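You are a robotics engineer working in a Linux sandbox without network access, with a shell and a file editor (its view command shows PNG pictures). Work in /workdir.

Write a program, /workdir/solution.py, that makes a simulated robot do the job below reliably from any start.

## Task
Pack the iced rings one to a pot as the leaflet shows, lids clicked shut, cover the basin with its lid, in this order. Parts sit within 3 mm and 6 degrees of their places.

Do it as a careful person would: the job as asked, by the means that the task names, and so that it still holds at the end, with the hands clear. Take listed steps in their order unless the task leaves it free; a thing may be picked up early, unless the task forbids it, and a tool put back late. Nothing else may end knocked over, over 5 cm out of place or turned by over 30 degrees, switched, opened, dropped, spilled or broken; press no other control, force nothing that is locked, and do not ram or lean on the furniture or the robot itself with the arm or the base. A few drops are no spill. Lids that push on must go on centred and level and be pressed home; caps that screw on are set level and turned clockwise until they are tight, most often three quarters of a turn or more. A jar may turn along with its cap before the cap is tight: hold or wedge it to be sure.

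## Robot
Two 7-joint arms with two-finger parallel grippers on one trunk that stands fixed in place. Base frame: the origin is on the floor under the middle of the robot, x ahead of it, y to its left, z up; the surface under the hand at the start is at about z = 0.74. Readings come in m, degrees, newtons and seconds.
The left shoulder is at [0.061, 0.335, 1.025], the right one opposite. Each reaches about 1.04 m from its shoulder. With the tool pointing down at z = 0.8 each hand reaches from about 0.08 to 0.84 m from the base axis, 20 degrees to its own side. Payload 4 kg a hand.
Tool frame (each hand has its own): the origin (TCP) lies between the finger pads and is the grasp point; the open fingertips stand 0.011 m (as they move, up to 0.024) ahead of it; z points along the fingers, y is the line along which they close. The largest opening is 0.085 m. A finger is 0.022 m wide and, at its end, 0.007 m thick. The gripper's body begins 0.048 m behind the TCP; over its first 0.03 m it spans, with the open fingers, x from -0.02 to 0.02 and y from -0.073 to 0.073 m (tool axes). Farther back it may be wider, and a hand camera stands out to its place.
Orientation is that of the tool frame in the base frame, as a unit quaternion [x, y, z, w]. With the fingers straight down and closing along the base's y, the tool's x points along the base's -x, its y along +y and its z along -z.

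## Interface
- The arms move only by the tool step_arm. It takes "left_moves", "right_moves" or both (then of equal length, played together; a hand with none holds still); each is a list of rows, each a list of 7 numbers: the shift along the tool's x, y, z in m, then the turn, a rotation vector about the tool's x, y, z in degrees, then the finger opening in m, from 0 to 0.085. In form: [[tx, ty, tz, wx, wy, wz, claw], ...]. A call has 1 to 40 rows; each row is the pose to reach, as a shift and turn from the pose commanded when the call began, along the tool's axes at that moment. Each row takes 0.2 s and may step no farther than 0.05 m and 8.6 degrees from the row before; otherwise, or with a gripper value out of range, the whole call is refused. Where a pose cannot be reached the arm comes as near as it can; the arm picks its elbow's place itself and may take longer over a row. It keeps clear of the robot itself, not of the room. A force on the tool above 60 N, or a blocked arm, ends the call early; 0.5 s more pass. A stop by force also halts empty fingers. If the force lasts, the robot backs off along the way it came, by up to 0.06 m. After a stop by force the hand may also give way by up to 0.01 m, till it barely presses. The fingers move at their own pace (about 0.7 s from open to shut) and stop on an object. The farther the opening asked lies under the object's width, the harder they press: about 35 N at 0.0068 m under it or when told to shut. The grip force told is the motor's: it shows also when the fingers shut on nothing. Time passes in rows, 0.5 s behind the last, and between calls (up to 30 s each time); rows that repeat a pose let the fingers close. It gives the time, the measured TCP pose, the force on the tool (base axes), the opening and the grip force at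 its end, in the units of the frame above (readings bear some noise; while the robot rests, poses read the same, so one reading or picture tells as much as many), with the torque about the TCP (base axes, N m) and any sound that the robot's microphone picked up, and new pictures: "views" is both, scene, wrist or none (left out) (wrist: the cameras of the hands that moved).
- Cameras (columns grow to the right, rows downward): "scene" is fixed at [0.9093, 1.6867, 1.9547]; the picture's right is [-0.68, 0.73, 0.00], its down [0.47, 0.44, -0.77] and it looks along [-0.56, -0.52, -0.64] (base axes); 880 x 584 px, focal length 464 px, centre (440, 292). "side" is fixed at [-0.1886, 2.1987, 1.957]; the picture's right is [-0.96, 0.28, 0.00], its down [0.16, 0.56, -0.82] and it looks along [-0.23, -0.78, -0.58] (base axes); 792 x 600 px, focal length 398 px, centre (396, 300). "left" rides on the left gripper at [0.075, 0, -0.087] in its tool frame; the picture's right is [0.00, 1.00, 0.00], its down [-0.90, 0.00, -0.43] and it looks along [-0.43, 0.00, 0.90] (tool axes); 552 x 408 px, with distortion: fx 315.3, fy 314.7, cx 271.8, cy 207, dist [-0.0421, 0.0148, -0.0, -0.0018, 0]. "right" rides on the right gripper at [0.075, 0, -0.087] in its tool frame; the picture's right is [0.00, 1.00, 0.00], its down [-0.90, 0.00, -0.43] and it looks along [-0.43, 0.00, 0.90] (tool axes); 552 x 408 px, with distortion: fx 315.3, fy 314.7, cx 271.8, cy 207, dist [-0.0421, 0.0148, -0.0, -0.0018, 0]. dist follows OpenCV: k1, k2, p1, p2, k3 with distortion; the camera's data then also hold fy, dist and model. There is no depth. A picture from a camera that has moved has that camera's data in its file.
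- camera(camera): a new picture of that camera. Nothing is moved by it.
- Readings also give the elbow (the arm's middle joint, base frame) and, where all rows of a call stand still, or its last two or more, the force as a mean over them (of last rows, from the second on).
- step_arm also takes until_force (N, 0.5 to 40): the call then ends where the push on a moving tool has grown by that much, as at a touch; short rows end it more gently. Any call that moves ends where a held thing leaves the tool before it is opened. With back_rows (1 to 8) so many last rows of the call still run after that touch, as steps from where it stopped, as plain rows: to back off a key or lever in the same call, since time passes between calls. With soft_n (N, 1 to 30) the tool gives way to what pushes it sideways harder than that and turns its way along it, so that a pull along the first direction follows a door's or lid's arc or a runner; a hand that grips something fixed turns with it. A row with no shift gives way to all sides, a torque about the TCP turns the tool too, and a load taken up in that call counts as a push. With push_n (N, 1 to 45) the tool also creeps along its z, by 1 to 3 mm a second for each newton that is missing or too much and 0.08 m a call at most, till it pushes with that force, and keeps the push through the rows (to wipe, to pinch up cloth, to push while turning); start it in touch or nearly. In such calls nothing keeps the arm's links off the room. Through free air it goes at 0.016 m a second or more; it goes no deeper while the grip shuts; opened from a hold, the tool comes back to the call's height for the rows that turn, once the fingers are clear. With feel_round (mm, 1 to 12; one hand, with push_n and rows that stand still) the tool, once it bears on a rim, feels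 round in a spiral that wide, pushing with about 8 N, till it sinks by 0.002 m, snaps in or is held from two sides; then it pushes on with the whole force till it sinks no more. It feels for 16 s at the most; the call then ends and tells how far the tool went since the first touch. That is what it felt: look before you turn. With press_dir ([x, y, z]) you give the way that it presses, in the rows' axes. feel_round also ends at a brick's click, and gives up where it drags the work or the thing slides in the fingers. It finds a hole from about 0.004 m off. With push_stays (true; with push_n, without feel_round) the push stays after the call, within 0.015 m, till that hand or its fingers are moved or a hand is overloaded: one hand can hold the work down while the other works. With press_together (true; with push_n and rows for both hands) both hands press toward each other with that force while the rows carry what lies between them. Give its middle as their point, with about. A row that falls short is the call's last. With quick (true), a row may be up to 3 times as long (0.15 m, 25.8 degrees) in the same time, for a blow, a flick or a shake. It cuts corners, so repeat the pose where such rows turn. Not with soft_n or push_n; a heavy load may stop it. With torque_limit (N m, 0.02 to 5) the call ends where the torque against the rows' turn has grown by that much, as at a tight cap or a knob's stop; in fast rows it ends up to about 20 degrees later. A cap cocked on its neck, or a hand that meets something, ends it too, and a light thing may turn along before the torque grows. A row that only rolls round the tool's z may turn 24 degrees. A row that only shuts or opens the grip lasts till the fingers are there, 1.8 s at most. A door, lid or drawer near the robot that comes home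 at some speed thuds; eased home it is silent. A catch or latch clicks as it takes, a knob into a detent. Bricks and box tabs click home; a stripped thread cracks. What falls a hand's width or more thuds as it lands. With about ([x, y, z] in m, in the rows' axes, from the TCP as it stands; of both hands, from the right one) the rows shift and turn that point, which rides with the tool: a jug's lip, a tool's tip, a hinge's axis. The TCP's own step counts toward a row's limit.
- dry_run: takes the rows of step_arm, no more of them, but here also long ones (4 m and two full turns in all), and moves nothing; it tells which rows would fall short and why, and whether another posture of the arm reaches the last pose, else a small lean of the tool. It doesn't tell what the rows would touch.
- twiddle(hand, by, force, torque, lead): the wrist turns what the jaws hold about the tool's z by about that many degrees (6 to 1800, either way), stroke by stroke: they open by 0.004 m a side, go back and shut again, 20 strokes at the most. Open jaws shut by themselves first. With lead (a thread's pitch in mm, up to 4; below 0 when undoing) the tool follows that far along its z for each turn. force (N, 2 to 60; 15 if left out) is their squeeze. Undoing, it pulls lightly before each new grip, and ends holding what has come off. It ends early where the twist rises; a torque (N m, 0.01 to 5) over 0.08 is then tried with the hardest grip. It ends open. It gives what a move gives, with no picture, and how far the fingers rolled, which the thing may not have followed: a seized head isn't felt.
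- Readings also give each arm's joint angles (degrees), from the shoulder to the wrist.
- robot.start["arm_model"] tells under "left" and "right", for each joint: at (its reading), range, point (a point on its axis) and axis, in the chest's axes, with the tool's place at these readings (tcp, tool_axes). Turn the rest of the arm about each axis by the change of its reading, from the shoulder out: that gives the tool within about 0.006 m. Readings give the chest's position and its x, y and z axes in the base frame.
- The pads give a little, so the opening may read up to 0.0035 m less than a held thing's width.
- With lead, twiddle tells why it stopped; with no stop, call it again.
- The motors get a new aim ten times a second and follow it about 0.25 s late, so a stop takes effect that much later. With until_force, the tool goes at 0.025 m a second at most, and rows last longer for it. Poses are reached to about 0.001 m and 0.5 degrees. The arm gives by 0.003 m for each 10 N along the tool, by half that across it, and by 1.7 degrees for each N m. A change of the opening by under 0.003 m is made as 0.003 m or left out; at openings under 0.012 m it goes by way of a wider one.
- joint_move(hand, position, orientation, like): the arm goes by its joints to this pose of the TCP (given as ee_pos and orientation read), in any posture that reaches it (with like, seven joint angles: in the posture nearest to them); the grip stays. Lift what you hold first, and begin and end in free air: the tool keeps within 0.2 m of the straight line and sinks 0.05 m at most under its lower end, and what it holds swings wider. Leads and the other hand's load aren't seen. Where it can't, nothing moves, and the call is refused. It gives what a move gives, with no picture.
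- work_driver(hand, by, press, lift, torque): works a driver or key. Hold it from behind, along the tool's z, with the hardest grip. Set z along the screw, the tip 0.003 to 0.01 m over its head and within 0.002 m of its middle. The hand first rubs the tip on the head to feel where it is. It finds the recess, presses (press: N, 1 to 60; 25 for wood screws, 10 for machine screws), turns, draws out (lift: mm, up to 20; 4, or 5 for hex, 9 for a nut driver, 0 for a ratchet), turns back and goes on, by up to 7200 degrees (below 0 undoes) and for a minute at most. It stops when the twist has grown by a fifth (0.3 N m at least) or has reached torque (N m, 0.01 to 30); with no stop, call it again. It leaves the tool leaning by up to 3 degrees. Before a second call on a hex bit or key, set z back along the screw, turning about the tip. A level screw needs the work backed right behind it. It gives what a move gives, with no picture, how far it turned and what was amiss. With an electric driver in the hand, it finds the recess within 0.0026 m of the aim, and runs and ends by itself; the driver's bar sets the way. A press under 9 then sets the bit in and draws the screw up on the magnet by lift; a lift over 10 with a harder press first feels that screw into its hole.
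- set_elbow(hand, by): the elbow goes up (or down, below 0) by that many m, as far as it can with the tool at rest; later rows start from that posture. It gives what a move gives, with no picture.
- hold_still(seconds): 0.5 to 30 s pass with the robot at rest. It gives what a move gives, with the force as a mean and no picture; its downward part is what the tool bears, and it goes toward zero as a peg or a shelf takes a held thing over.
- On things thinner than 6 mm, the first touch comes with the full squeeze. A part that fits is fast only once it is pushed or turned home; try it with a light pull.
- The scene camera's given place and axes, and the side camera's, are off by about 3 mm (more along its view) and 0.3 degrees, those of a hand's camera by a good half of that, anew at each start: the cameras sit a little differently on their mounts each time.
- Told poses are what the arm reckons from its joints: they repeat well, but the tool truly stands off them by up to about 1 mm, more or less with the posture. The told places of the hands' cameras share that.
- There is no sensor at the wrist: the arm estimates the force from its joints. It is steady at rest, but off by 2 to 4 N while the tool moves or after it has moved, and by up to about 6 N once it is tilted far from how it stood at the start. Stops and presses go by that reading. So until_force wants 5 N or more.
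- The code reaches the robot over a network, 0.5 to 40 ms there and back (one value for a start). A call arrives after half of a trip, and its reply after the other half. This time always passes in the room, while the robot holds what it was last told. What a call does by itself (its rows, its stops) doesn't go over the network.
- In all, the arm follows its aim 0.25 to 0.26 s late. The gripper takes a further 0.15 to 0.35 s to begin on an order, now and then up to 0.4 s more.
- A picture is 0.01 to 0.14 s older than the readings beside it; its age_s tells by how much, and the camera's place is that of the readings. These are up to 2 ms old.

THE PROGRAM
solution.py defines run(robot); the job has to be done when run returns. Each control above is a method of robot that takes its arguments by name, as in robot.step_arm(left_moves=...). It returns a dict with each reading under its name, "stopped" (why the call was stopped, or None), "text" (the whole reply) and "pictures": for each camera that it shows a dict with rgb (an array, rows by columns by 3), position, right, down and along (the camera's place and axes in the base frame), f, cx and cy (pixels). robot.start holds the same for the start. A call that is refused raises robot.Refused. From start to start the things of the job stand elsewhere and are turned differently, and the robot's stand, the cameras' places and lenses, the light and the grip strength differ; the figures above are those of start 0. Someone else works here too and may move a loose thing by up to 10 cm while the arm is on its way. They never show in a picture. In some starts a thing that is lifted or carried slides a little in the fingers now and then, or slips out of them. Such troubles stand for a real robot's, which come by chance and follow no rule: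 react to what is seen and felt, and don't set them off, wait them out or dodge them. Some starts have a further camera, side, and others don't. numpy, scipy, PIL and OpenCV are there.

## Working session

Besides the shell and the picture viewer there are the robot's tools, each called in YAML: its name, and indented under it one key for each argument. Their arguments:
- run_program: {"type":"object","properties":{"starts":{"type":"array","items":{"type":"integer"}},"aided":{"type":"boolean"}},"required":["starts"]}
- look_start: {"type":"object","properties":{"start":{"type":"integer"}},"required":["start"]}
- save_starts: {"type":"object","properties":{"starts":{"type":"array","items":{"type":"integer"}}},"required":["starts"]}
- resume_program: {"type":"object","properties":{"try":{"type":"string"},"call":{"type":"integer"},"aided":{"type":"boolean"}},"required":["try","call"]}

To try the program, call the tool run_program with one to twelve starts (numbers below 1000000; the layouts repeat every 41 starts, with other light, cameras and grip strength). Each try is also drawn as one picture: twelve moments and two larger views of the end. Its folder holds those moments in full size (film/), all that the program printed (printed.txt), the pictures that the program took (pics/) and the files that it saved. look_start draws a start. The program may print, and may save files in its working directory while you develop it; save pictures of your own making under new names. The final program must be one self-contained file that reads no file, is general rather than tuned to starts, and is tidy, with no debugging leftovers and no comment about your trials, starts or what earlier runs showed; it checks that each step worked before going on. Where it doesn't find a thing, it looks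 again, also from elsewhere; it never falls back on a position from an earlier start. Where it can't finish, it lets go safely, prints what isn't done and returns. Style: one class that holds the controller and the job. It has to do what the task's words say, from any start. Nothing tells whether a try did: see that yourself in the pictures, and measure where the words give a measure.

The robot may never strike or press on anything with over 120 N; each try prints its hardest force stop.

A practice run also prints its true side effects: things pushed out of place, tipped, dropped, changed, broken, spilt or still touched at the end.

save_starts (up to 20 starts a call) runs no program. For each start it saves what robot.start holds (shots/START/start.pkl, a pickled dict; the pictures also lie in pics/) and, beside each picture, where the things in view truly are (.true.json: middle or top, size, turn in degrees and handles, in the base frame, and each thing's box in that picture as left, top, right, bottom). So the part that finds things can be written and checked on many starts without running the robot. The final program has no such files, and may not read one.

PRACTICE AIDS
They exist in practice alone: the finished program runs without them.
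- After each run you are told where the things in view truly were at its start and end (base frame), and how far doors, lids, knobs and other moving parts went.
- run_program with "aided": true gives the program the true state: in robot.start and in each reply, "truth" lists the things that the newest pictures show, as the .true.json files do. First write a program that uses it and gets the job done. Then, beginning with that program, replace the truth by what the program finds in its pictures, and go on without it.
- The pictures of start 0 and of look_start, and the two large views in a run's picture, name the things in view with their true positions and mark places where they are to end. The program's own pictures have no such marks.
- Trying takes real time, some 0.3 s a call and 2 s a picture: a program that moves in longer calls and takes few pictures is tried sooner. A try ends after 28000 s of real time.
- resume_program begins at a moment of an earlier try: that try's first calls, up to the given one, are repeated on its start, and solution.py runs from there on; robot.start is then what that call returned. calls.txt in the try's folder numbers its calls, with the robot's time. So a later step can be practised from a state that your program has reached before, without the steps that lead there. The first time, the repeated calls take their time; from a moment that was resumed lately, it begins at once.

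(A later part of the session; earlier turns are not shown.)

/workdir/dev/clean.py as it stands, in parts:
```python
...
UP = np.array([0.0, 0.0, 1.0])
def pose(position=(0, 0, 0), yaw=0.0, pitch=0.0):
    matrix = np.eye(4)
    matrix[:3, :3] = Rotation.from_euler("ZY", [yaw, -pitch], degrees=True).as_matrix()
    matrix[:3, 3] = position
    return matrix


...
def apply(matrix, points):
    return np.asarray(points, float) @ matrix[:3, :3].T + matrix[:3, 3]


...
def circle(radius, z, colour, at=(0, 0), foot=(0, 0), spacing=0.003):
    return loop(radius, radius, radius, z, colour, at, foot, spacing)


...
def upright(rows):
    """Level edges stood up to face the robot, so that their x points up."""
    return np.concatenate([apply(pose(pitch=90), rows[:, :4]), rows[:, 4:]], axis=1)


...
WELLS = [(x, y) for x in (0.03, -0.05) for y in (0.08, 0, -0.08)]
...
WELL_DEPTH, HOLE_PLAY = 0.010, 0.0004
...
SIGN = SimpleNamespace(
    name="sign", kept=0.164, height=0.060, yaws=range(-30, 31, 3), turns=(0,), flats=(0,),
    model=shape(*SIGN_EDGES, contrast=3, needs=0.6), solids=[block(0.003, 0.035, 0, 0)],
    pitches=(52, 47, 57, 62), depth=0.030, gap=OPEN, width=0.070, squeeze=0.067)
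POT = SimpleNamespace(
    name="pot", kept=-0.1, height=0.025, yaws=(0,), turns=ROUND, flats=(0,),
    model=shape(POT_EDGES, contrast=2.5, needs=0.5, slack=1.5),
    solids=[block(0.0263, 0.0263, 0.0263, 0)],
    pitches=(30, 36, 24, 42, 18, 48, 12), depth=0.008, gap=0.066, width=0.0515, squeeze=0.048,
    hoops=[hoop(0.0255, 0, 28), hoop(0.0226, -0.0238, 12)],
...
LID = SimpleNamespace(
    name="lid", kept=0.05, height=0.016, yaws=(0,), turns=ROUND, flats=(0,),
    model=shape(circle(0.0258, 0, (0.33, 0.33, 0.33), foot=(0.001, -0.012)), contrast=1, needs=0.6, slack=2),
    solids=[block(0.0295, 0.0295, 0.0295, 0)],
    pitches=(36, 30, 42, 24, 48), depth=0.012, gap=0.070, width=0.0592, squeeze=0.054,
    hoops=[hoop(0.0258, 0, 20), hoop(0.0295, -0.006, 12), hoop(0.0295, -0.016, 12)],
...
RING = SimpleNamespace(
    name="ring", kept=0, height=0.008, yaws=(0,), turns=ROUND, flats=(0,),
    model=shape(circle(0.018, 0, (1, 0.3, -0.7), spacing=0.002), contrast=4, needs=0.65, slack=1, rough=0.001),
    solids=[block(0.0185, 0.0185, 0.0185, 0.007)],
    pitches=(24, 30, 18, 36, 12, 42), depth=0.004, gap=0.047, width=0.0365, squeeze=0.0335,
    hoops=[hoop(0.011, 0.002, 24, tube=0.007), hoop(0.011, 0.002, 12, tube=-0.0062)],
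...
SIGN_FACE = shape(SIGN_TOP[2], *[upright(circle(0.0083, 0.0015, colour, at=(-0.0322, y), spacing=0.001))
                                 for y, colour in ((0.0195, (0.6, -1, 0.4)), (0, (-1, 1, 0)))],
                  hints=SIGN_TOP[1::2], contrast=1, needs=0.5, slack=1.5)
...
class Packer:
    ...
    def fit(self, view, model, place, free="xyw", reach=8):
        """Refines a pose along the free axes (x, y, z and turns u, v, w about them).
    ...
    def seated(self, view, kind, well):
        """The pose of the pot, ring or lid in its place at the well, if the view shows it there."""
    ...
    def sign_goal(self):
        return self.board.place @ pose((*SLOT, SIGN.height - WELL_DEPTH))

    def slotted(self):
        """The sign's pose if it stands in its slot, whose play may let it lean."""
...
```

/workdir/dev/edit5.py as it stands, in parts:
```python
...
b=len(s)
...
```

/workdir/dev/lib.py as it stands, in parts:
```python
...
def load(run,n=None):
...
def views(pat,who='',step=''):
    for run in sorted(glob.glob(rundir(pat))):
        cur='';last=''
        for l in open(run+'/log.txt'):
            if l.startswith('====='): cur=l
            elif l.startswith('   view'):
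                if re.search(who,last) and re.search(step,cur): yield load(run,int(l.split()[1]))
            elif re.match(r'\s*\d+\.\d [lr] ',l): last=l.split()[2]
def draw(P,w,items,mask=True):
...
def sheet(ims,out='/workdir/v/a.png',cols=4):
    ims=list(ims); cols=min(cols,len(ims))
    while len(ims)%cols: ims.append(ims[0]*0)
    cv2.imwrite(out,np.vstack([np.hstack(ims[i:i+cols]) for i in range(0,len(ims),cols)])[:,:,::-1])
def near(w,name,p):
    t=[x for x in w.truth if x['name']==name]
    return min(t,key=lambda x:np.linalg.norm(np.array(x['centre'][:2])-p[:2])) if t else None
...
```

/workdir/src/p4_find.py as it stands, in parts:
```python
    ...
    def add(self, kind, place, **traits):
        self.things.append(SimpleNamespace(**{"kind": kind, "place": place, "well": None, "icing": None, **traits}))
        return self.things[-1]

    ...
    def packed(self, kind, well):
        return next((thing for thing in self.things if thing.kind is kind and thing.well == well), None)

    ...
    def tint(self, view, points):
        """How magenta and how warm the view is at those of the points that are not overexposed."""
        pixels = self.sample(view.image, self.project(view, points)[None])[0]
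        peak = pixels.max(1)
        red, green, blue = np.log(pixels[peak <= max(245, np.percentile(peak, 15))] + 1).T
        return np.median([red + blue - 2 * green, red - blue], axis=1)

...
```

View /workdir/v/b.png

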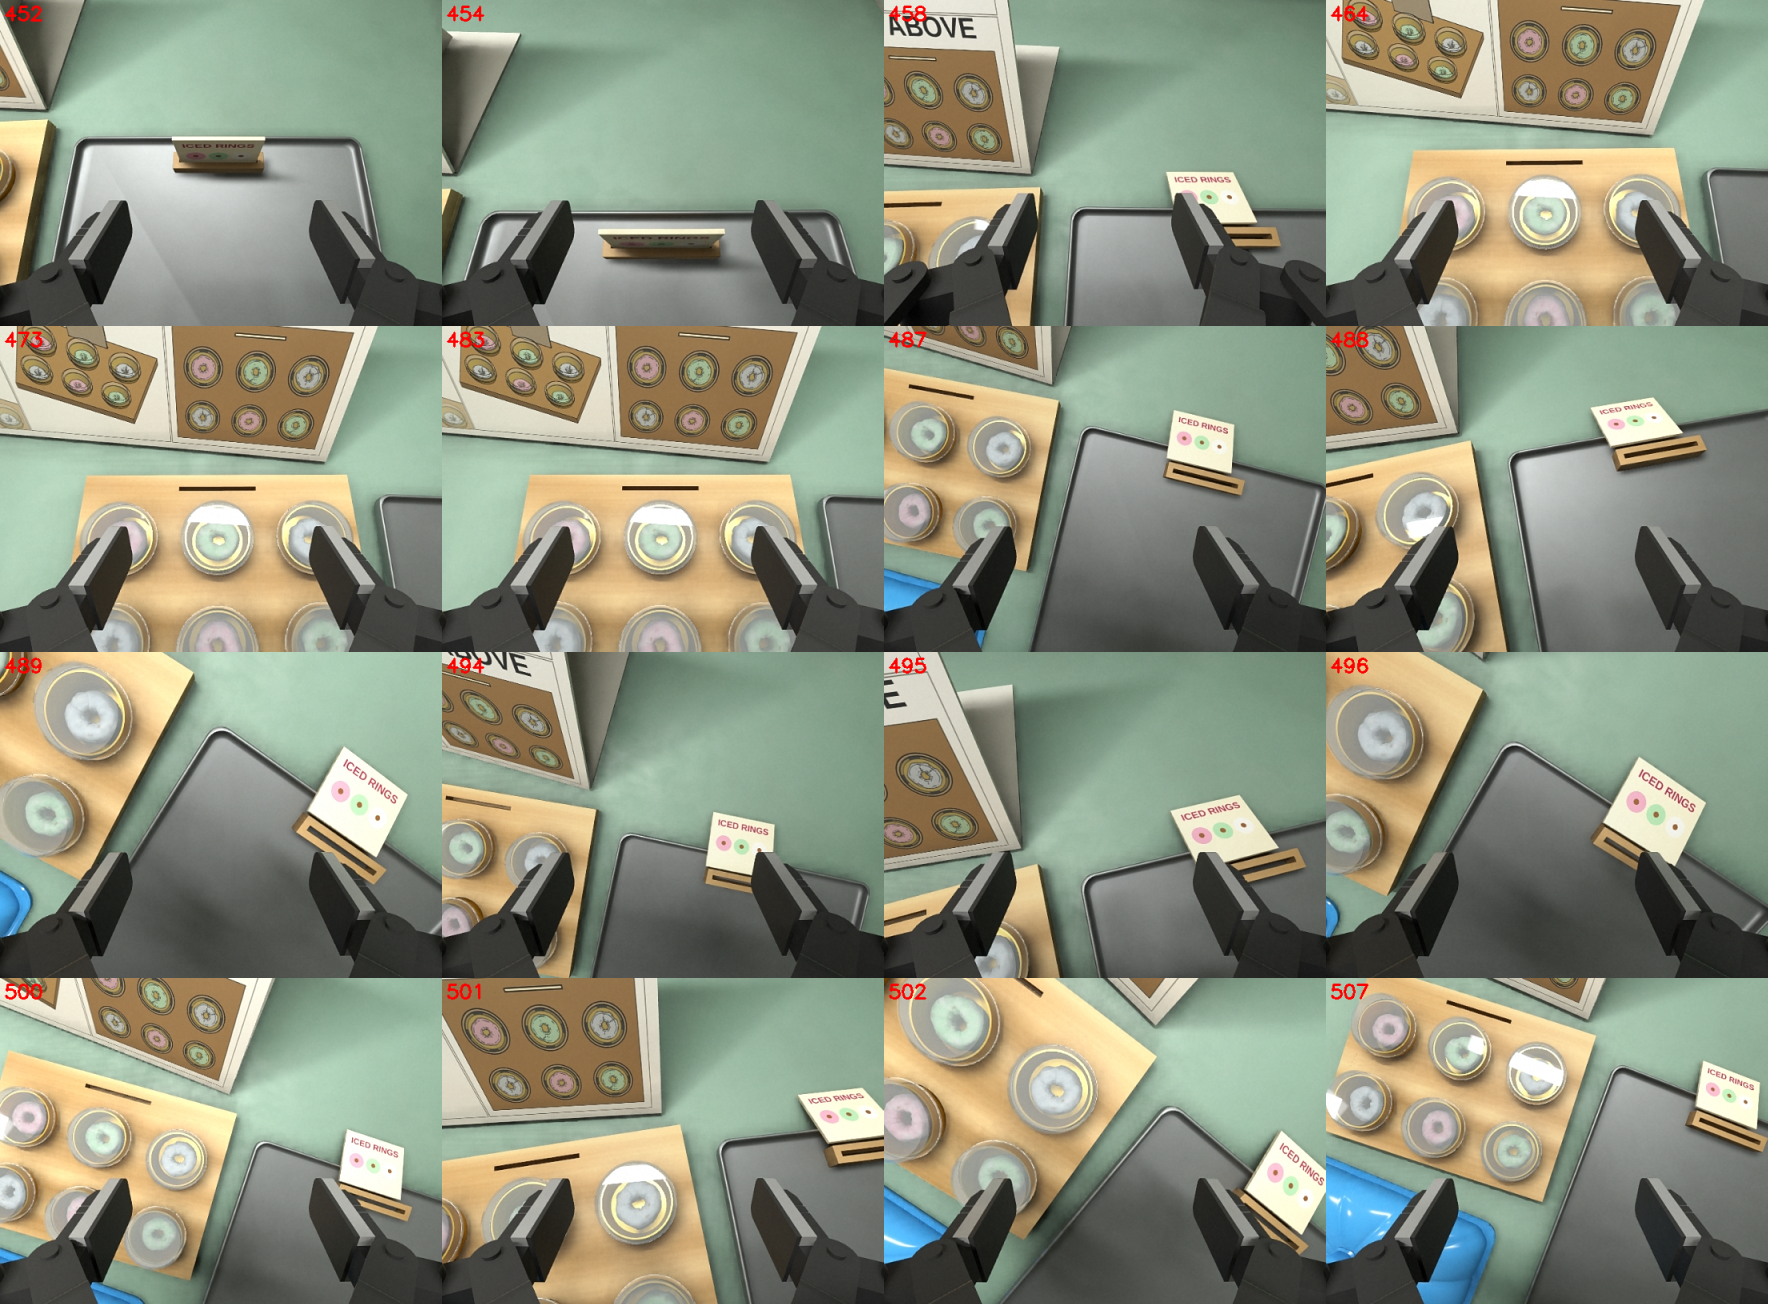

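View /workdir/v/a.png

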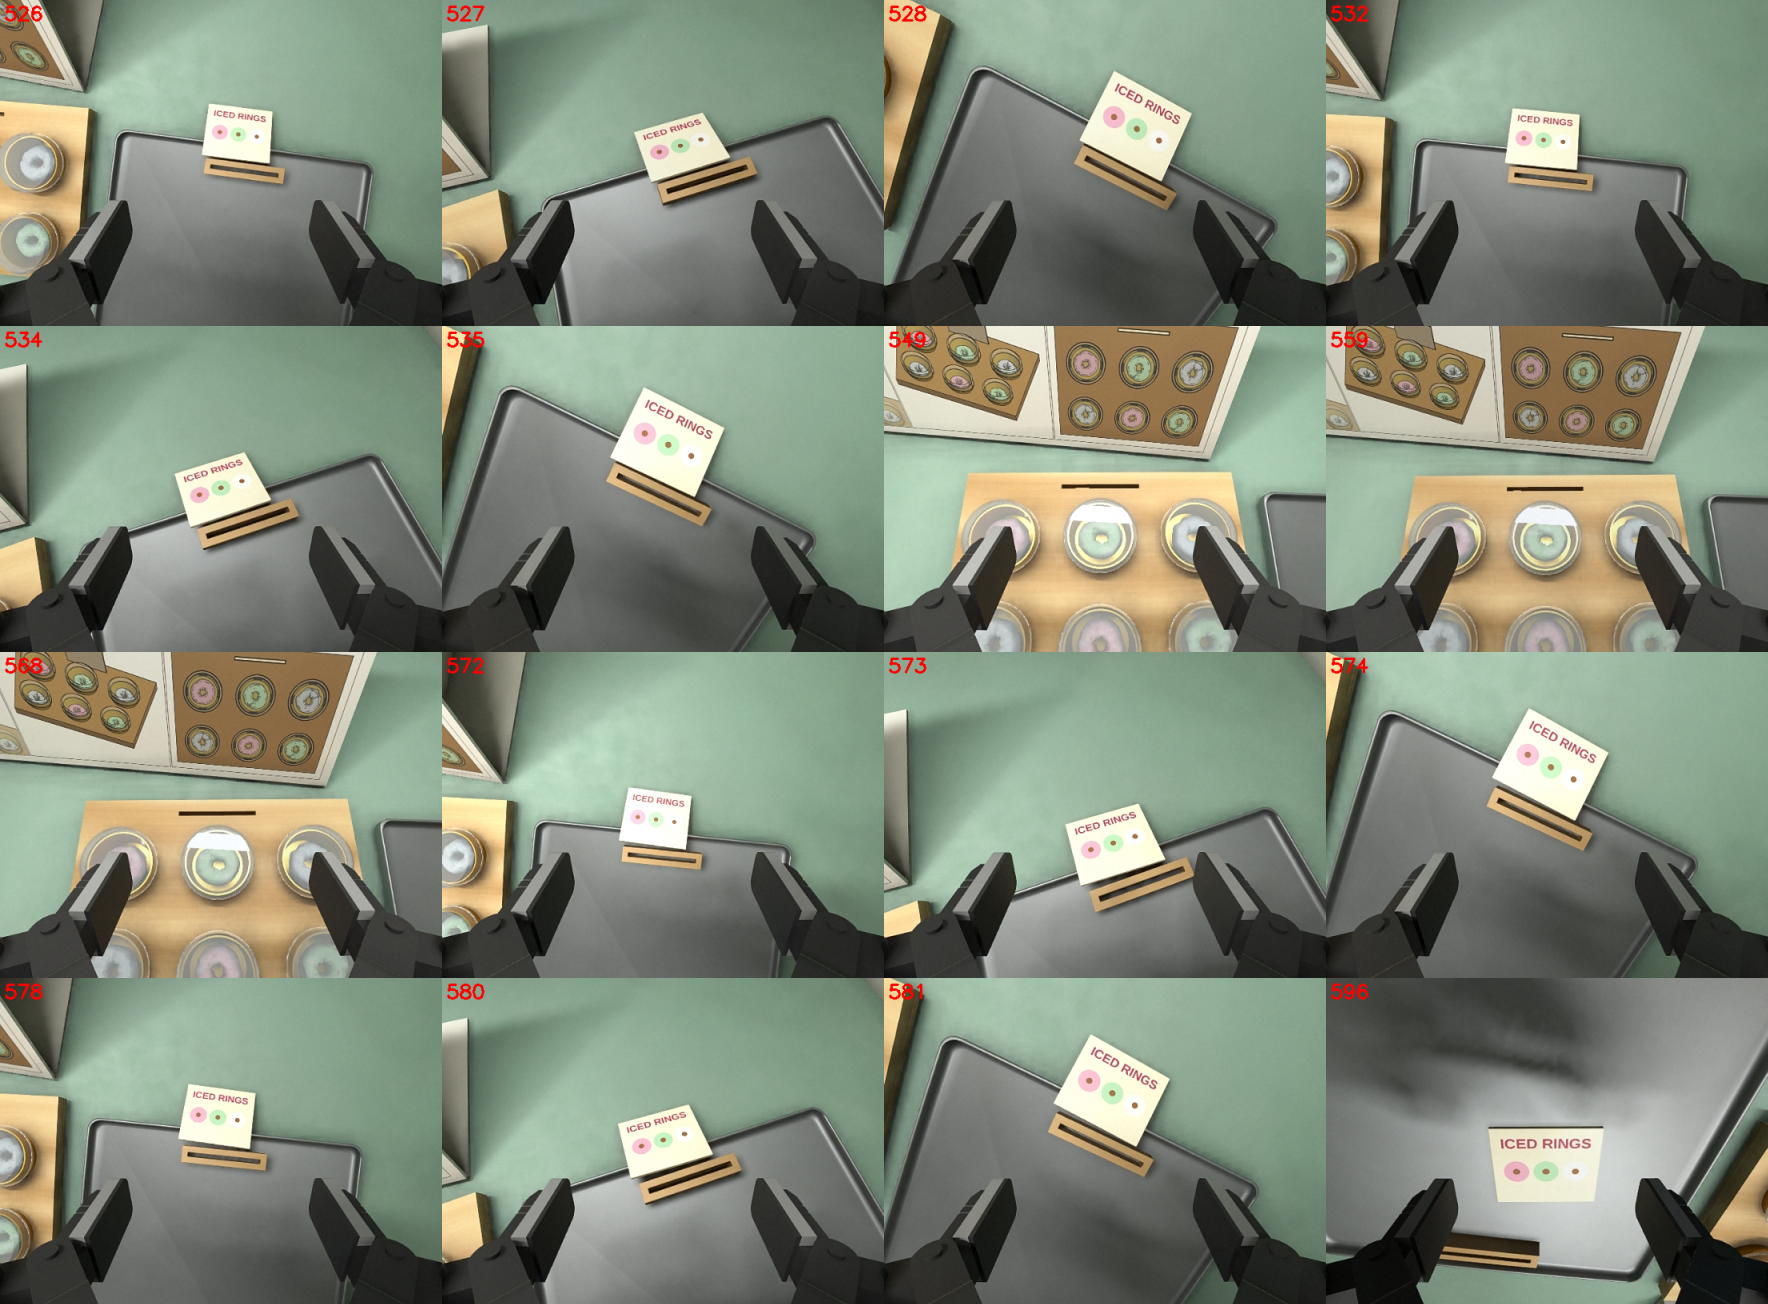

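```bash
cd /workdir; cat > dev/t_slot.py <<'E'
exec(open('/workdir/dev/lib.py').read())
out=[]
for run in sorted(glob.glob('/workdir/runs/0[2-4]*_start*')):
    if not os.path.exists(run+'/log.txt'): continue
    last=''
    for l in open(run+'/log.txt'):
        if l.startswith('   view'):
            if 'slotted' in last: out.append((run,int(l.split()[1])))
        elif re.match(r'\s*\d+\.\d [lr] ',l): last=l.split()[2]
pickle.dump(out,open('/workdir/dev/slotviews.pkl','wb')); print(len(out))
for run,n in out:
    try: P,w=load(run,n)
    except Exception as e: print(run,n,e); continue
    P.inspect=lambda well:w
    stem=pose((SIGN.height - WELL_DEPTH / 2) * UP); pivot=P.sign_goal()@inv(stem)
    seen=max((P.fit(w,SIGN_FACE,pivot@pose(pitch=lean)@stem,"xyv",reach=5) for lean in (0,-3.5,3.5,-7,7)),key=attrgetter("overall"))
    t=near(w,'flavour sign',pivot[:3,3]); tr='?' if not w.truth else ('in' if t and norm(np.array(t['centre'][:2])-pivot[:2,3])<.006 and t['centre'][2]>.77 else 'OUT')
    disc=lambda y,r0,r1: np.vstack([upright(circle(r,0.0015,UP,at=(-0.0322,y),spacing=0.001))[:,0] for r in np.arange(r0,r1,0.001)])
    a=P.tint(w,apply(seen.place,disc(0.0195,.004,.0071))); b=P.tint(w,apply(seen.place,disc(0,.004,.0071)))
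    print(run[-12:],n,tr,'Y' if P.slotted() is not None else 'n',f'sup {seen.support:.2f} all {seen.overall:.2f} sh {seen.shown:.2f} mag {a[0]-b[0]:.2f}')
E
timeout 550 python3 dev/t_slot.py > v/slot.txt; wc -l v/slot.txt; sort -k11,11n v/slot.txt | awk '{print}' | cut -c1-80 | head -120
```

```text
84 v/slot.txt
043_start101 16 OUT n sup 0.00 all 0.59 sh 1.00 mag -0.02
043_start101 24 in Y sup 1.00 all 1.00 sh 1.00 mag 0.80
043_start101 26 OUT n sup 0.23 all 0.41 sh 1.00 mag -0.20
043_start101 34 in Y sup 1.00 all 1.00 sh 1.00 mag 0.80
043_start107 12 OUT n sup 0.00 all 0.47 sh 1.00 mag 0.03
043_start107 23 in Y sup 1.00 all 1.00 sh 1.00 mag 0.82
043_start107 25 OUT n sup 0.39 all 0.65 sh 1.00 mag 0.87
043_start107 33 in Y sup 1.00 all 1.00 sh 1.00 mag 0.82
043_start107 35 OUT n sup 0.00 all 0.53 sh 1.00 mag -0.02
043_start107 43 in Y sup 1.00 all 1.00 sh 1.00 mag 0.81
043_start107 45 OUT n sup 0.25 all 0.37 sh 1.00 mag -0.03
043_start107 53 in Y sup 1.00 all 1.00 sh 1.00 mag 0.82
043_start112 12 OUT n sup 0.00 all 0.56 sh 1.00 mag -0.05
043_start112 22 in Y sup 1.00 all 1.00 sh 1.00 mag 0.78
043_start112 24 OUT n sup 0.00 all 0.54 sh 1.00 mag -0.03
043_start112 32 in Y sup 1.00 all 1.00 sh 1.00 mag 0.78
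043_start112 34 OUT n sup 0.00 all 0.57 sh 1.00 mag -0.01
043_start112 42 in Y sup 1.00 all 1.00 sh 1.00 mag 0.77
043_start112 44 OUT n sup 0.35 all 0.42 sh 1.00 mag 0.00
043_start112 52 in Y sup 1.00 all 1.00 sh 1.00 mag 0.77
043_start114 12 OUT n sup 0.00 all 0.52 sh 1.00 mag -0.04
043_start114 20 in Y sup 1.00 all 1.00 sh 1.00 mag 0.83
043_start116 12 OUT n sup 0.35 all 0.59 sh 1.00 mag -0.02
043_start116 22 in Y sup 1.00 all 1.00 sh 1.00 mag 0.77
043_start116 24 OUT n sup 0.08 all 0.39 sh 1.00 mag -0.04
043_start116 32 in Y sup 1.00 all 1.00 sh 1.00 mag 0.76
043_start116 34 OUT n sup 0.37 all 0.65 sh 1.00 mag -0.00
043_start116 44 in Y sup 1.00 all 1.00 sh 1.00 mag 0.85
043_start116 49 in Y sup 1.00 all 1.00 sh 1.00 mag 0.77
043_start116 51 OUT n sup 0.00 all 0.49 sh 1.00 mag 0.20
043_start116 74 in Y sup 1.00 all 1.00 sh 1.00 mag 0.79
044_start212 136 ? Y sup 1.00 all 1.00 sh 1.00 mag 0.80
044_start213 131 ? Y sup 1.00 all 1.00 sh 1.00 mag 0.71
044_start213 136 ? Y sup 1.00 all 1.00 sh 1.00 mag 0.77
044_start214 142 ? Y sup 1.00 all 1.00 sh 1.00 mag 0.80
044_start215 138 ? Y sup 1.00 all 1.00 sh 1.00 mag 0.78
044_start216 137 ? Y sup 1.00 all 1.00 sh 1.00 mag 0.81
044_start217 138 ? Y sup 1.00 all 1.00 sh 1.00 mag 0.78
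044_start218 136 ? Y sup 1.00 all 1.00 sh 1.00 mag 0.73
044_start219 133 ? Y sup 1.00 all 1.00 sh 1.00 mag 0.77
044_start220 136 ? Y sup 1.00 all 1.00 sh 1.00 mag 0.70
044_start221 134 ? Y sup 1.00 all 1.00 sh 1.00 mag 0.77
044_start222 159 ? Y sup 1.00 all 1.00 sh 1.00 mag 0.83
044_start223 138 ? Y sup 1.00 all 1.00 sh 1.00 mag 0.79
045_start224 143 in Y sup 1.00 all 1.00 sh 1.00 mag 0.79
045_start225 135 in Y sup 1.00 all 1.00 sh 1.00 mag 0.79
045_start226 134 in Y sup 1.00 all 1.00 sh 1.00 mag 0.83
045_start227 132 in Y sup 1.00 all 1.00 sh 1.00 mag 0.71
045_start228 133 in Y sup 1.00 all 1.00 sh 1.00 mag 0.76
045_start229 138 in Y sup 1.00 all 1.00 sh 1.00 mag 0.79
045_start230 141 in Y sup 1.00 all 1.00 sh 1.00 mag 0.70
045_start230 146 in Y sup 1.00 all 1.00 sh 1.00 mag 0.78
045_start231 135 in Y sup 1.00 all 1.00 sh 1.00 mag 0.77
045_start232 135 in Y sup 1.00 all 1.00 sh 1.00 mag 0.79
045_start233 134 in Y sup 1.00 all 1.00 sh 1.00 mag 0.78
045_start234 127 in Y sup 1.00 all 1.00 sh 1.00 mag 0.76
045_start235 142 in Y sup 1.00 all 1.00 sh 1.00 mag 0.79
046_start116 134 in Y sup 1.00 all 1.00 sh 1.00 mag 0.75
046_start119 137 in Y sup 1.00 all 1.00 sh 1.00 mag 0.70
046_start119 142 in Y sup 1.00 all 1.00 sh 1.00 mag 0.80
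046_start123 133 in Y sup 1.00 all 1.00 sh 1.00 mag 0.82
046_start227 134 in Y sup 1.00 all 1.00 sh 1.00 mag 0.79
046_start227 139 in Y sup 1.00 all 1.00 sh 1.00 mag 0.71
046_start233 134 in Y sup 1.00 all 1.00 sh 1.00 mag 0.76
046_start234 140 in Y sup 1.00 all 1.00 sh 1.00 mag 0.74
046_start300 135 in Y sup 1.00 all 1.00 sh 1.00 mag 0.80
046_start301 144 in Y sup 1.00 all 1.00 sh 1.00 mag 0.75
046_start302 139 in Y sup 1.00 all 1.00 sh 1.00 mag 0.73
046_start303 128 in Y sup 1.00 all 1.00 sh 1.00 mag 0.76
046_start305 130 in Y sup 1.00 all 1.00 sh 1.00 mag 0.76
048_start304 148 in Y sup 1.00 all 1.00 sh 1.00 mag 0.83
048_start310 141 in Y sup 0.96 all 0.98 sh 1.00 mag 0.76
048_start311 179 in Y sup 1.00 all 1.00 sh 1.00 mag 0.82
048_start312 139 in Y sup 1.00 all 1.00 sh 1.00 mag 0.81
048_start313 137 in Y sup 1.00 all 1.00 sh 1.00 mag 0.83
048_start314 134 in Y sup 1.00 all 1.00 sh 1.00 mag 0.71
048_start315 134 OUT n sup 0.40 all 0.71 sh 1.00 mag 0.02
048_start315 142 in Y sup 1.00 all 1.00 sh 1.00 mag 0.73
048_start316 136 in Y sup 1.00 all 1.00 sh 1.00 mag 0.81
048_start317 155 in Y sup 1.00 all 0.99 sh 1.00 mag 0.81
048_start318 132 in Y sup 1.00 all 1.00 sh 1.00 mag 0.76
048_start319 137 in Y sup 1.00 all 1.00 sh 1.00 mag 0.76
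048_start320 140 in Y sup 1.00 all 1.00 sh 1.00 mag 0.74
83
```

```bash
cd /workdir; cat runs/049_start238/pics/464_right.json | head -c 900; echo; cat > dev/t_fp.py <<'E'
exec(open('/workdir/dev/lib.py').read())
from multiprocessing import Pool
def one(run):
    out=[]
    for P,w in views(run,who='release|inspect'):
        m=re.match(r'(set|fill|shut) pot (\d)',w.step)
        if not m: continue
        well=WELLS[int(m[2])-1]; what=m[1]; insp='inspect' in w.who
        if what=='set' and not insp and not P.packed(POT,well):
            p=P.seated(w,POT,well)
            if p is None: continue
            tests=[(POT,'+')]
        elif what=='set': tests=[(POT,'?')]
        elif what=='fill': tests=[(RING,'?' if insp else '+'),(LID,'-')]
        elif insp: tests=[(LID,'-?'),(RING,'+insp')]
        else: tests=[(LID,'+')]
        sup=[]; F=P.fit
        def fit(*a,**k):
            r=F(*a,**k); sup.append(r); return r
        P.fit=fit
        for kind,lab in tests:
            r=P.seated(w,kind,well); out.append((kind.name,lab,r is not None,sup[-1].support,run[-12:],w.name))
        if what=='set' and not insp:
            P.add(POT,p,well=well)
            for kind in (RING,LID):
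                r=P.seated(w,kind,well); out.append((kind.name,'-empty',r is not None,sup[-1].support,run[-12:],w.name))
            for other in WELLS:
                if not P.packed(POT,other):
                    r=P.seated(w,POT,other)
                    if sup[-1].shown>.5: out.append(('pot','-',r is not None,sup[-1].support,run[-12:],w.name))
    return out
runs=sorted(glob.glob('/workdir/runs/04[4568]_*'))
with Pool(os.cpu_count()) as p: R=sum(p.map(one,runs),[])
pickle.dump(R,open('/workdir/dev/fp.pkl','wb'))
for key in sorted({r[:2] for r in R}):
    s=[r for r in R if r[:2]==key]; v=np.array([r[3] for r in s])
    print(key,len(s),'yes',sum(r[2] for r in s),np.percentile(v,[0,1,5,50,95,99,100]).round(2))
E
nproc; time OMP_NUM_THREADS=1 timeout 560 python3 dev/t_fp.py
```

```text
{"position": [0.7715, 0.0493, 0.9809], "right": [0.0589, -0.9983, -0.0014], "down": [-0.9425, -0.0552, -0.3295], "along": [0.3289, 0.0207, -0.9441], "f": 315.3, "cx": 271.8, "cy": 207.0, "fy": 314.7, "dist": [-0.0421, 0.0148, -0.0, -0.0018, 0], "model": "radial", "age_s": 0.087}
2
('lid', '+') 282 yes 282 [0.88 0.96 1.   1.   1.   1.   1.  ]
('lid', '-') 296 yes 0 [0.   0.   0.   0.21 0.33 0.35 0.37]
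('lid', '-?') 304 yes 0 [0.   0.   0.02 0.28 0.3  0.32 0.33]
('lid', '-empty') 285 yes 0 [0.   0.   0.   0.2  0.28 0.28 0.32]
('pot', '+') 285 yes 285 [0.7  0.72 0.74 0.82 0.9  0.98 1.  ]
('pot', '-') 20 yes 0 [0.23 0.23 0.24 0.29 0.37 0.4  0.4 ]
('pot', '?') 18 yes 3 [0.27 0.27 0.29 0.33 0.84 0.85 0.86]
('ring', '+') 284 yes 282 [0.   0.61 0.71 1.   1.   1.   1.  ]
('ring', '+insp') 304 yes 304 [0.79 0.82 0.93 1.   1.   1.   1.  ]
('ring', '-empty') 285 yes 0 [0.   0.   0.   0.   0.14 0.29 0.36]
('ring', '?') 12 yes 0 [0. 0. 0. 0. 0. 0. 0.]
real	0m59.902s
user	1m55.393s
sys	0m0.741s
```

```bash
cd /workdir; python3 - <<'E'
import pickle,re,glob,numpy as np,collections
R=pickle.load(open('dev/fp.pkl','rb'))
print(*sorted([r for r in R if r[:2]==('ring','+')],key=lambda r:r[3])[:7],sep='\n')
print(*sorted([r for r in R if r[:2]==('pot','?')],key=lambda r:-r[3])[:6],sep='\n')
D=collections.defaultdict(list)
for f in glob.glob('runs/04[4568]_*/log.txt'):
    for l in open(f):
        m=re.match(r'\s+fit (\S+) (\S+) (ok|NO) sup (\S+) sh (\S+)',l)
        if m: D[m[1],m[2]].append((float(m[4]),m[3]=='ok'))
for k,v in sorted(D.items()):
    v=np.array(v); ok=v[v[:,1]>0,0]; no=v[v[:,1]==0,0]
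    print(k,len(ok),np.sort(ok)[:5],'med',np.median(ok) if len(ok) else '', '| NO',len(no),np.sort(no)[-3:])
E
```

```text
('ring', '+', False, 0.0, '045_start235', '235/v084 fill pot 3')
('ring', '+', False, 0.0, '048_start317', '317/v094 fill pot 3')
('ring', '+', True, np.float64(0.6071428571428571), '045_start234', '234/v055 fill pot 5')
('ring', '+', True, np.float64(0.6071428571428571), '048_start316', '316/v055 fill pot 5')
('ring', '+', True, np.float64(0.6785714285714286), '044_start213', '213/v054 fill pot 5')
('ring', '+', True, np.float64(0.6785714285714286), '044_start223', '223/v064 fill pot 5')
('ring', '+', True, np.float64(0.6785714285714286), '045_start235', '235/v054 fill pot 5')
('pot', '?', True, np.float64(0.8581081081081081), '045_start235', '235/v042 set pot 6')
('pot', '?', True, np.float64(0.8378378378378378), '046_start234', '234/v022 set pot 2')
('pot', '?', True, np.float64(0.5405405405405406), '046_start305', '305/v042 set pot 6')
('pot', '?', False, np.float64(0.36486486486486486), '048_start310', '310/v017 set pot 1')
('pot', '?', False, np.float64(0.36486486486486486), '048_start311', '311/v041 set pot 1')
('pot', '?', False, np.float64(0.3581081081081081), '044_start221', '221/v016 set pot 1')
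('BASIN', 'covered') 47 [1. 1. 1. 1. 1.] med 1.0 | NO 0 []
('BASIN', 'spot') 120 [0.71 0.83 0.88 0.9  0.92] med 1.0 | NO 1 [0.22]
('BASIN', 'still_there') 47 [0.93 0.96 0.96 0.96 0.96] med 1.0 | NO 0 []
('BOARD', 'calibrate') 288 [0.9  0.9  0.91 0.93 0.94] med 1.0 | NO 0 []
('BOARD', 'see_fingers') 96 [0.89 0.89 0.94 0.94 0.94] med 1.0 | NO 0 []
('BOARD', 'spot') 337 [0.85 0.9  0.9  0.93 0.94] med 1.0 | NO 3 [0.06 0.08 0.37]
('BOARD', 'still_there') 2140 [0.66 0.68 0.68 0.68 0.68] med 1.0 | NO 0 []
('COVER', 'lower_cover') 48 [0.72 0.83 0.85 0.85 0.89] med 1.0 | NO 0 []
('COVER', 'spot') 100 [0.98 1.   1.   1.   1.  ] med 1.0 | NO 3 [0.   0.   0.26]
('COVER', 'still_there') 50 [0.95 0.95 0.95 0.95 0.96] med 1.0 | NO 0 []
('COVER', 'take') 49 [1. 1. 1. 1. 1.] med 1.0 | NO 1 [0.]
('EMPTY_POT', 'line_up') 285 [0.46 0.48 0.48 0.48 0.49] med 0.64 | NO 0 []
('EMPTY_POT', 'seated') 288 [0.57 0.7  0.71 0.72 0.72] med 0.82 | NO 15 [0.36 0.37 0.37]
('KNOB', 'covered') 47 [0.73 0.75 0.79 0.79 0.81] med 0.9 | NO 0 []
('LID', 'notice') 1081 [0.61 0.62 0.62 0.62 0.62] med 0.94 | NO 339 [0.6 0.6 0.6]
('LID', 'take') 289 [0.62 0.65 0.71 0.71 0.73] med 1.0 | NO 4 [0.   0.12 0.13]
('LID_IN_HAND', 'line_up') 137 [0.53 0.55 0.65 0.7  0.73] med 1.0 | NO 1 [0.48]
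('LID_ON_POT', 'line_up') 144 [0.5  0.52 0.61 0.63 0.64] med 1.0 | NO 0 []
('LID_ON_POT', 'seated') 635 [0.83 0.88 0.9  0.92 0.92] med 1.0 | NO 11 [0.28 0.3  0.3 ]
('POT', 'notice') 1157 [0.5  0.51 0.51 0.57 0.57] med 0.85 | NO 24 [0.48 0.48 0.48]
('POT', 'see_pot') 2007 [0.5 0.5 0.5 0.5 0.5] med 0.76 | NO 105 [0.5 0.5 0.5]
('POT', 'take') 291 [0.61 0.62 0.63 0.64 0.65] med 0.83 | NO 11 [0.08 0.08 0.14]
('RING', 'notice') 2336 [0.66 0.67 0.68 0.68 0.7 ] med 1.0 | NO 35 [0.62 0.64 0.64]
('RING', 'take') 286 [0.77 0.79 0.79 0.79 0.8 ] med 1.0 | NO 0 []
('RING_IN_POT', 'line_up') 252 [0.46 0.46 0.46 0.46 0.5 ] med 1.0 | NO 30 [0.43 0.43 0.43]
('RING_IN_POT', 'seated') 890 [0.61 0.61 0.61 0.64 0.64] med 1.0 | NO 12 [0. 0. 0.]
('SIGN', 'spot') 47 [0.99 1.   1.   1.   1.  ] med 1.0 | NO 3 [0.   0.   0.49]
('SIGN', 'take') 46 [0.67 0.97 1.   1.   1.  ] med 1.0 | NO 1 [0.56]
('SIGN_FACE', 'take_sign') 47 [0.94 0.96 0.96 0.96 0.96] med 1.0 | NO 0 []
('SLOT_ALONE', 'aim_sign') 53 [0.7  0.71 0.76 0.79 0.84] med 1.0 | NO 0 []
('TRAY', 'spot') 77 [0.53 0.56 0.57 0.58 0.58] med 0.86 | NO 57 [0.41 0.43 0.46]
```

```bash
cd /workdir; grep -n -B22 -A8 "view 42$" runs/046_start305/log.txt | cut -c1-230; python3 - <<'E'
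exec(open('/workdir/dev/lib.py').read())
ims=[]
for r,n in (('046_start305',41),('046_start305',42),('045_start235',42),('046_start234',22)):
    P,w=load(r,n); ims.append(draw(P,w,[],False))
sheet(ims,cols=2)
E
```

```text
208-   unfold left [-9  6  3 93 -2 71 13] [-9  6  3 93 -2 71 13] 0.7 None
209-   unfold right [ 59  46  68  57 -46  89  18] [ 80  29  98  93 -32  82  18] 2.3 None
210- 297.9 r set_pot>bring>carry>fetch>travel n16 p [ 0.4939 -0.3698  0.8496] y-30 pi30 e [ 0.9 -1.5  1.6] 0.4 F [-1.4, 0.3, -0.2] w 0.0665 0.0 q [ 53  39  66 133 -93  19  56] ey -0.12 
211-   view 39
212-     fit POT notice ok sup 0.82 sh 1.00 [ 0.4957 -0.3702  0.769 ] y-0.0 d [-0.  -0.4  0. ] err [ 0.7 -0.2] top 0.769 tilt 0
213- 302.0 r set_pot>bring>carry>fetch>take>lower n16 p [ 0.4935 -0.3674  0.8039] y-30 pi30 e [ 0.5  1.2 -0.4] 0.3 F [-0.9, -0.1, 0.6] w 0.0665 0.0 q [  51   50   66  135 -112   29   70] ey -0.08 
214-   view 40
215-     fit POT take ok sup 0.74 sh 1.00 [ 0.4957 -0.3703  0.769 ] y-0.0 d [-0.  -0.1  0. ] err [ 0.7 -0.3] top 0.769 tilt 0
216- 304.6 r set_pot>bring>carry>fetch>take>seize>lower n10 p [ 0.4934 -0.3685  0.7844] y-30 pi30 e [0.4 0.2 0.1] 0.3 F [-0.8, 1.1, 1.7] w 0.0665 0.1 q [  50   55   66  136 -117   33   73] ey -0.07 
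217- 306.1 r set_pot>bring>carry>fetch>take>seize n3 p [ 0.4932 -0.3684  0.7849] y-30 pi30 e [0.  0.2 0.5] 0.0 F [-1.1, 1.3, 4.2] w 0.0504 10.5 q [  51   55   66  136 -117   33   73] ey -0.07 
218- 310.9 r set_pot>bring>carry>line_up>travel n21 p [ 0.6452 -0.0694  0.8585] y20 pi30 e [-0.8  0.4 -0.4] 0.1 F [-1.4, -0.8, 0.3] w 0.0504 10.8 q [ 56  48  51  98 -72  34  53] ey -0.07 
219-   view 41
220-     fit BOARD still_there ok sup 1.00 sh 0.49 [0.7645 0.0356 0.757 ] y0.2 d [-0.1  0.2  0. ] err [-0.5  0.6] top 0.757 tilt 0
221- 312.9 r set_pot>bring>carry>line_up>travel n7 p [ 0.711  -0.0451  0.8582] y20 pi30 e [-0.8  0.6 -0.7] 0.1 F [-1.8, 1.1, 0.4] w 0.0504 10.2 q [ 51  55  52  82 -67  40  42] ey -0.06 
222- 314.9 r set_pot>bring>carry>line_up>lower n18 p [ 0.7114 -0.0459  0.8341] y20 pi30 e [-0.4 -0.2 28.2] 0.1 F [-1.5, 0.5, 0.8] w 0.0484 0.1 q [ 51  57  51  83 -70  38  44] ey -0.06 ['stopped in row 8 (right hand): the held thin
223-!!!! RuntimeError('the load has left the fingers')
224- 316.3 r recover n3 p [ 0.7114 -0.0458  0.8343] y20 pi30 e [0.  0.1 0.2] 0.1 F [-1.6, 0.5, 0.5] w 0.0583 0.1 q [ 51  57  51  83 -70  38  44] ey -0.06 
225- 318.0 r recover>travel n6 p [ 0.7112 -0.046   0.8639] y20 pi30 e [-0.2 -0.1 -0.3] 0.1 F [-1.5, 0.7, 1.0] w 0.0583 0.1 q [ 51  55  53  82 -67  41  41] ey -0.06 
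226- 321.3 r park>travel n14 p [0.5802 0.0001 1.0501] y25 pi10 e [0.2 0.1 0.1] 0.1 F [-1.1, -1.3, -1.4] w 0.0583 0.0 q [ 59  45  64  57 -42  88  15] ey -0.08 
227-   unfold left [-9  6  3 93 -2 71 13] [-9  6  3 93 -2 71 13] 0.9 None
228-   unfold right [ 59  45  64  57 -42  87  15] [ 81  29  99  93 -32  82  19] 2.3 None
229- 329.0 r set_pot>bring>inspect>look>travel n20 p [ 0.715  -0.0457  0.8471] y24 pi40 e [ 0.3 -1.1 -0.9] 0.5 F [-1.7, 0.6, 0.8] w 0.0852 0.0 q [ 52  56  51  93 -97  33  74] ey -0.06 
230:   view 42
231-     fit BOARD still_there ok sup 0.93 sh 0.91 [0.7647 0.0353 0.757 ] y0.2 d [ 0.2 -0.2  0. ] err [-0.3  0.3] top 0.757 tilt 0
232-     fit EMPTY_POT seated ok sup 0.57 sh 1.00 [ 0.7138 -0.0449  0.772 ] y0.2 d [-1.1 -0.1  0. ] err [1.8 1.1] top 0.787 tilt 16
233-===== fill pot 4 351
234- 332.6 r park>travel n15 p [ 0.5804 -0.0006  1.0486] y25 pi10 e [ 0.4 -0.6 -1.4] 0.1 F [0.7, -0.4, -0.6] w 0.0852 0.0 q [ 60  46  69  57 -46  89  18] ey -0.07 
235-   unfold right [ 60  46  69  57 -46  89  18] [ 19   7   2  91   3  72 -18] 3.8 None
236-   unfold left [-9  6  3 93 -2 71 13] [-9  6  3 93 -2 71 13] 0.7 None
237- 340.4 l set_ring>bring>carry>fetch>gather>overlook>travel n14 p [0.5898 0.3689 0.8985] y0 pi26 e [-0.1 -0.3 -0.1] 0.2 F [1.0, 1.7, -0.6] w 0.0852 0.0 q [ -9  26  -4 111  -2  18   7] ey 0.36 
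238-   view 43
```

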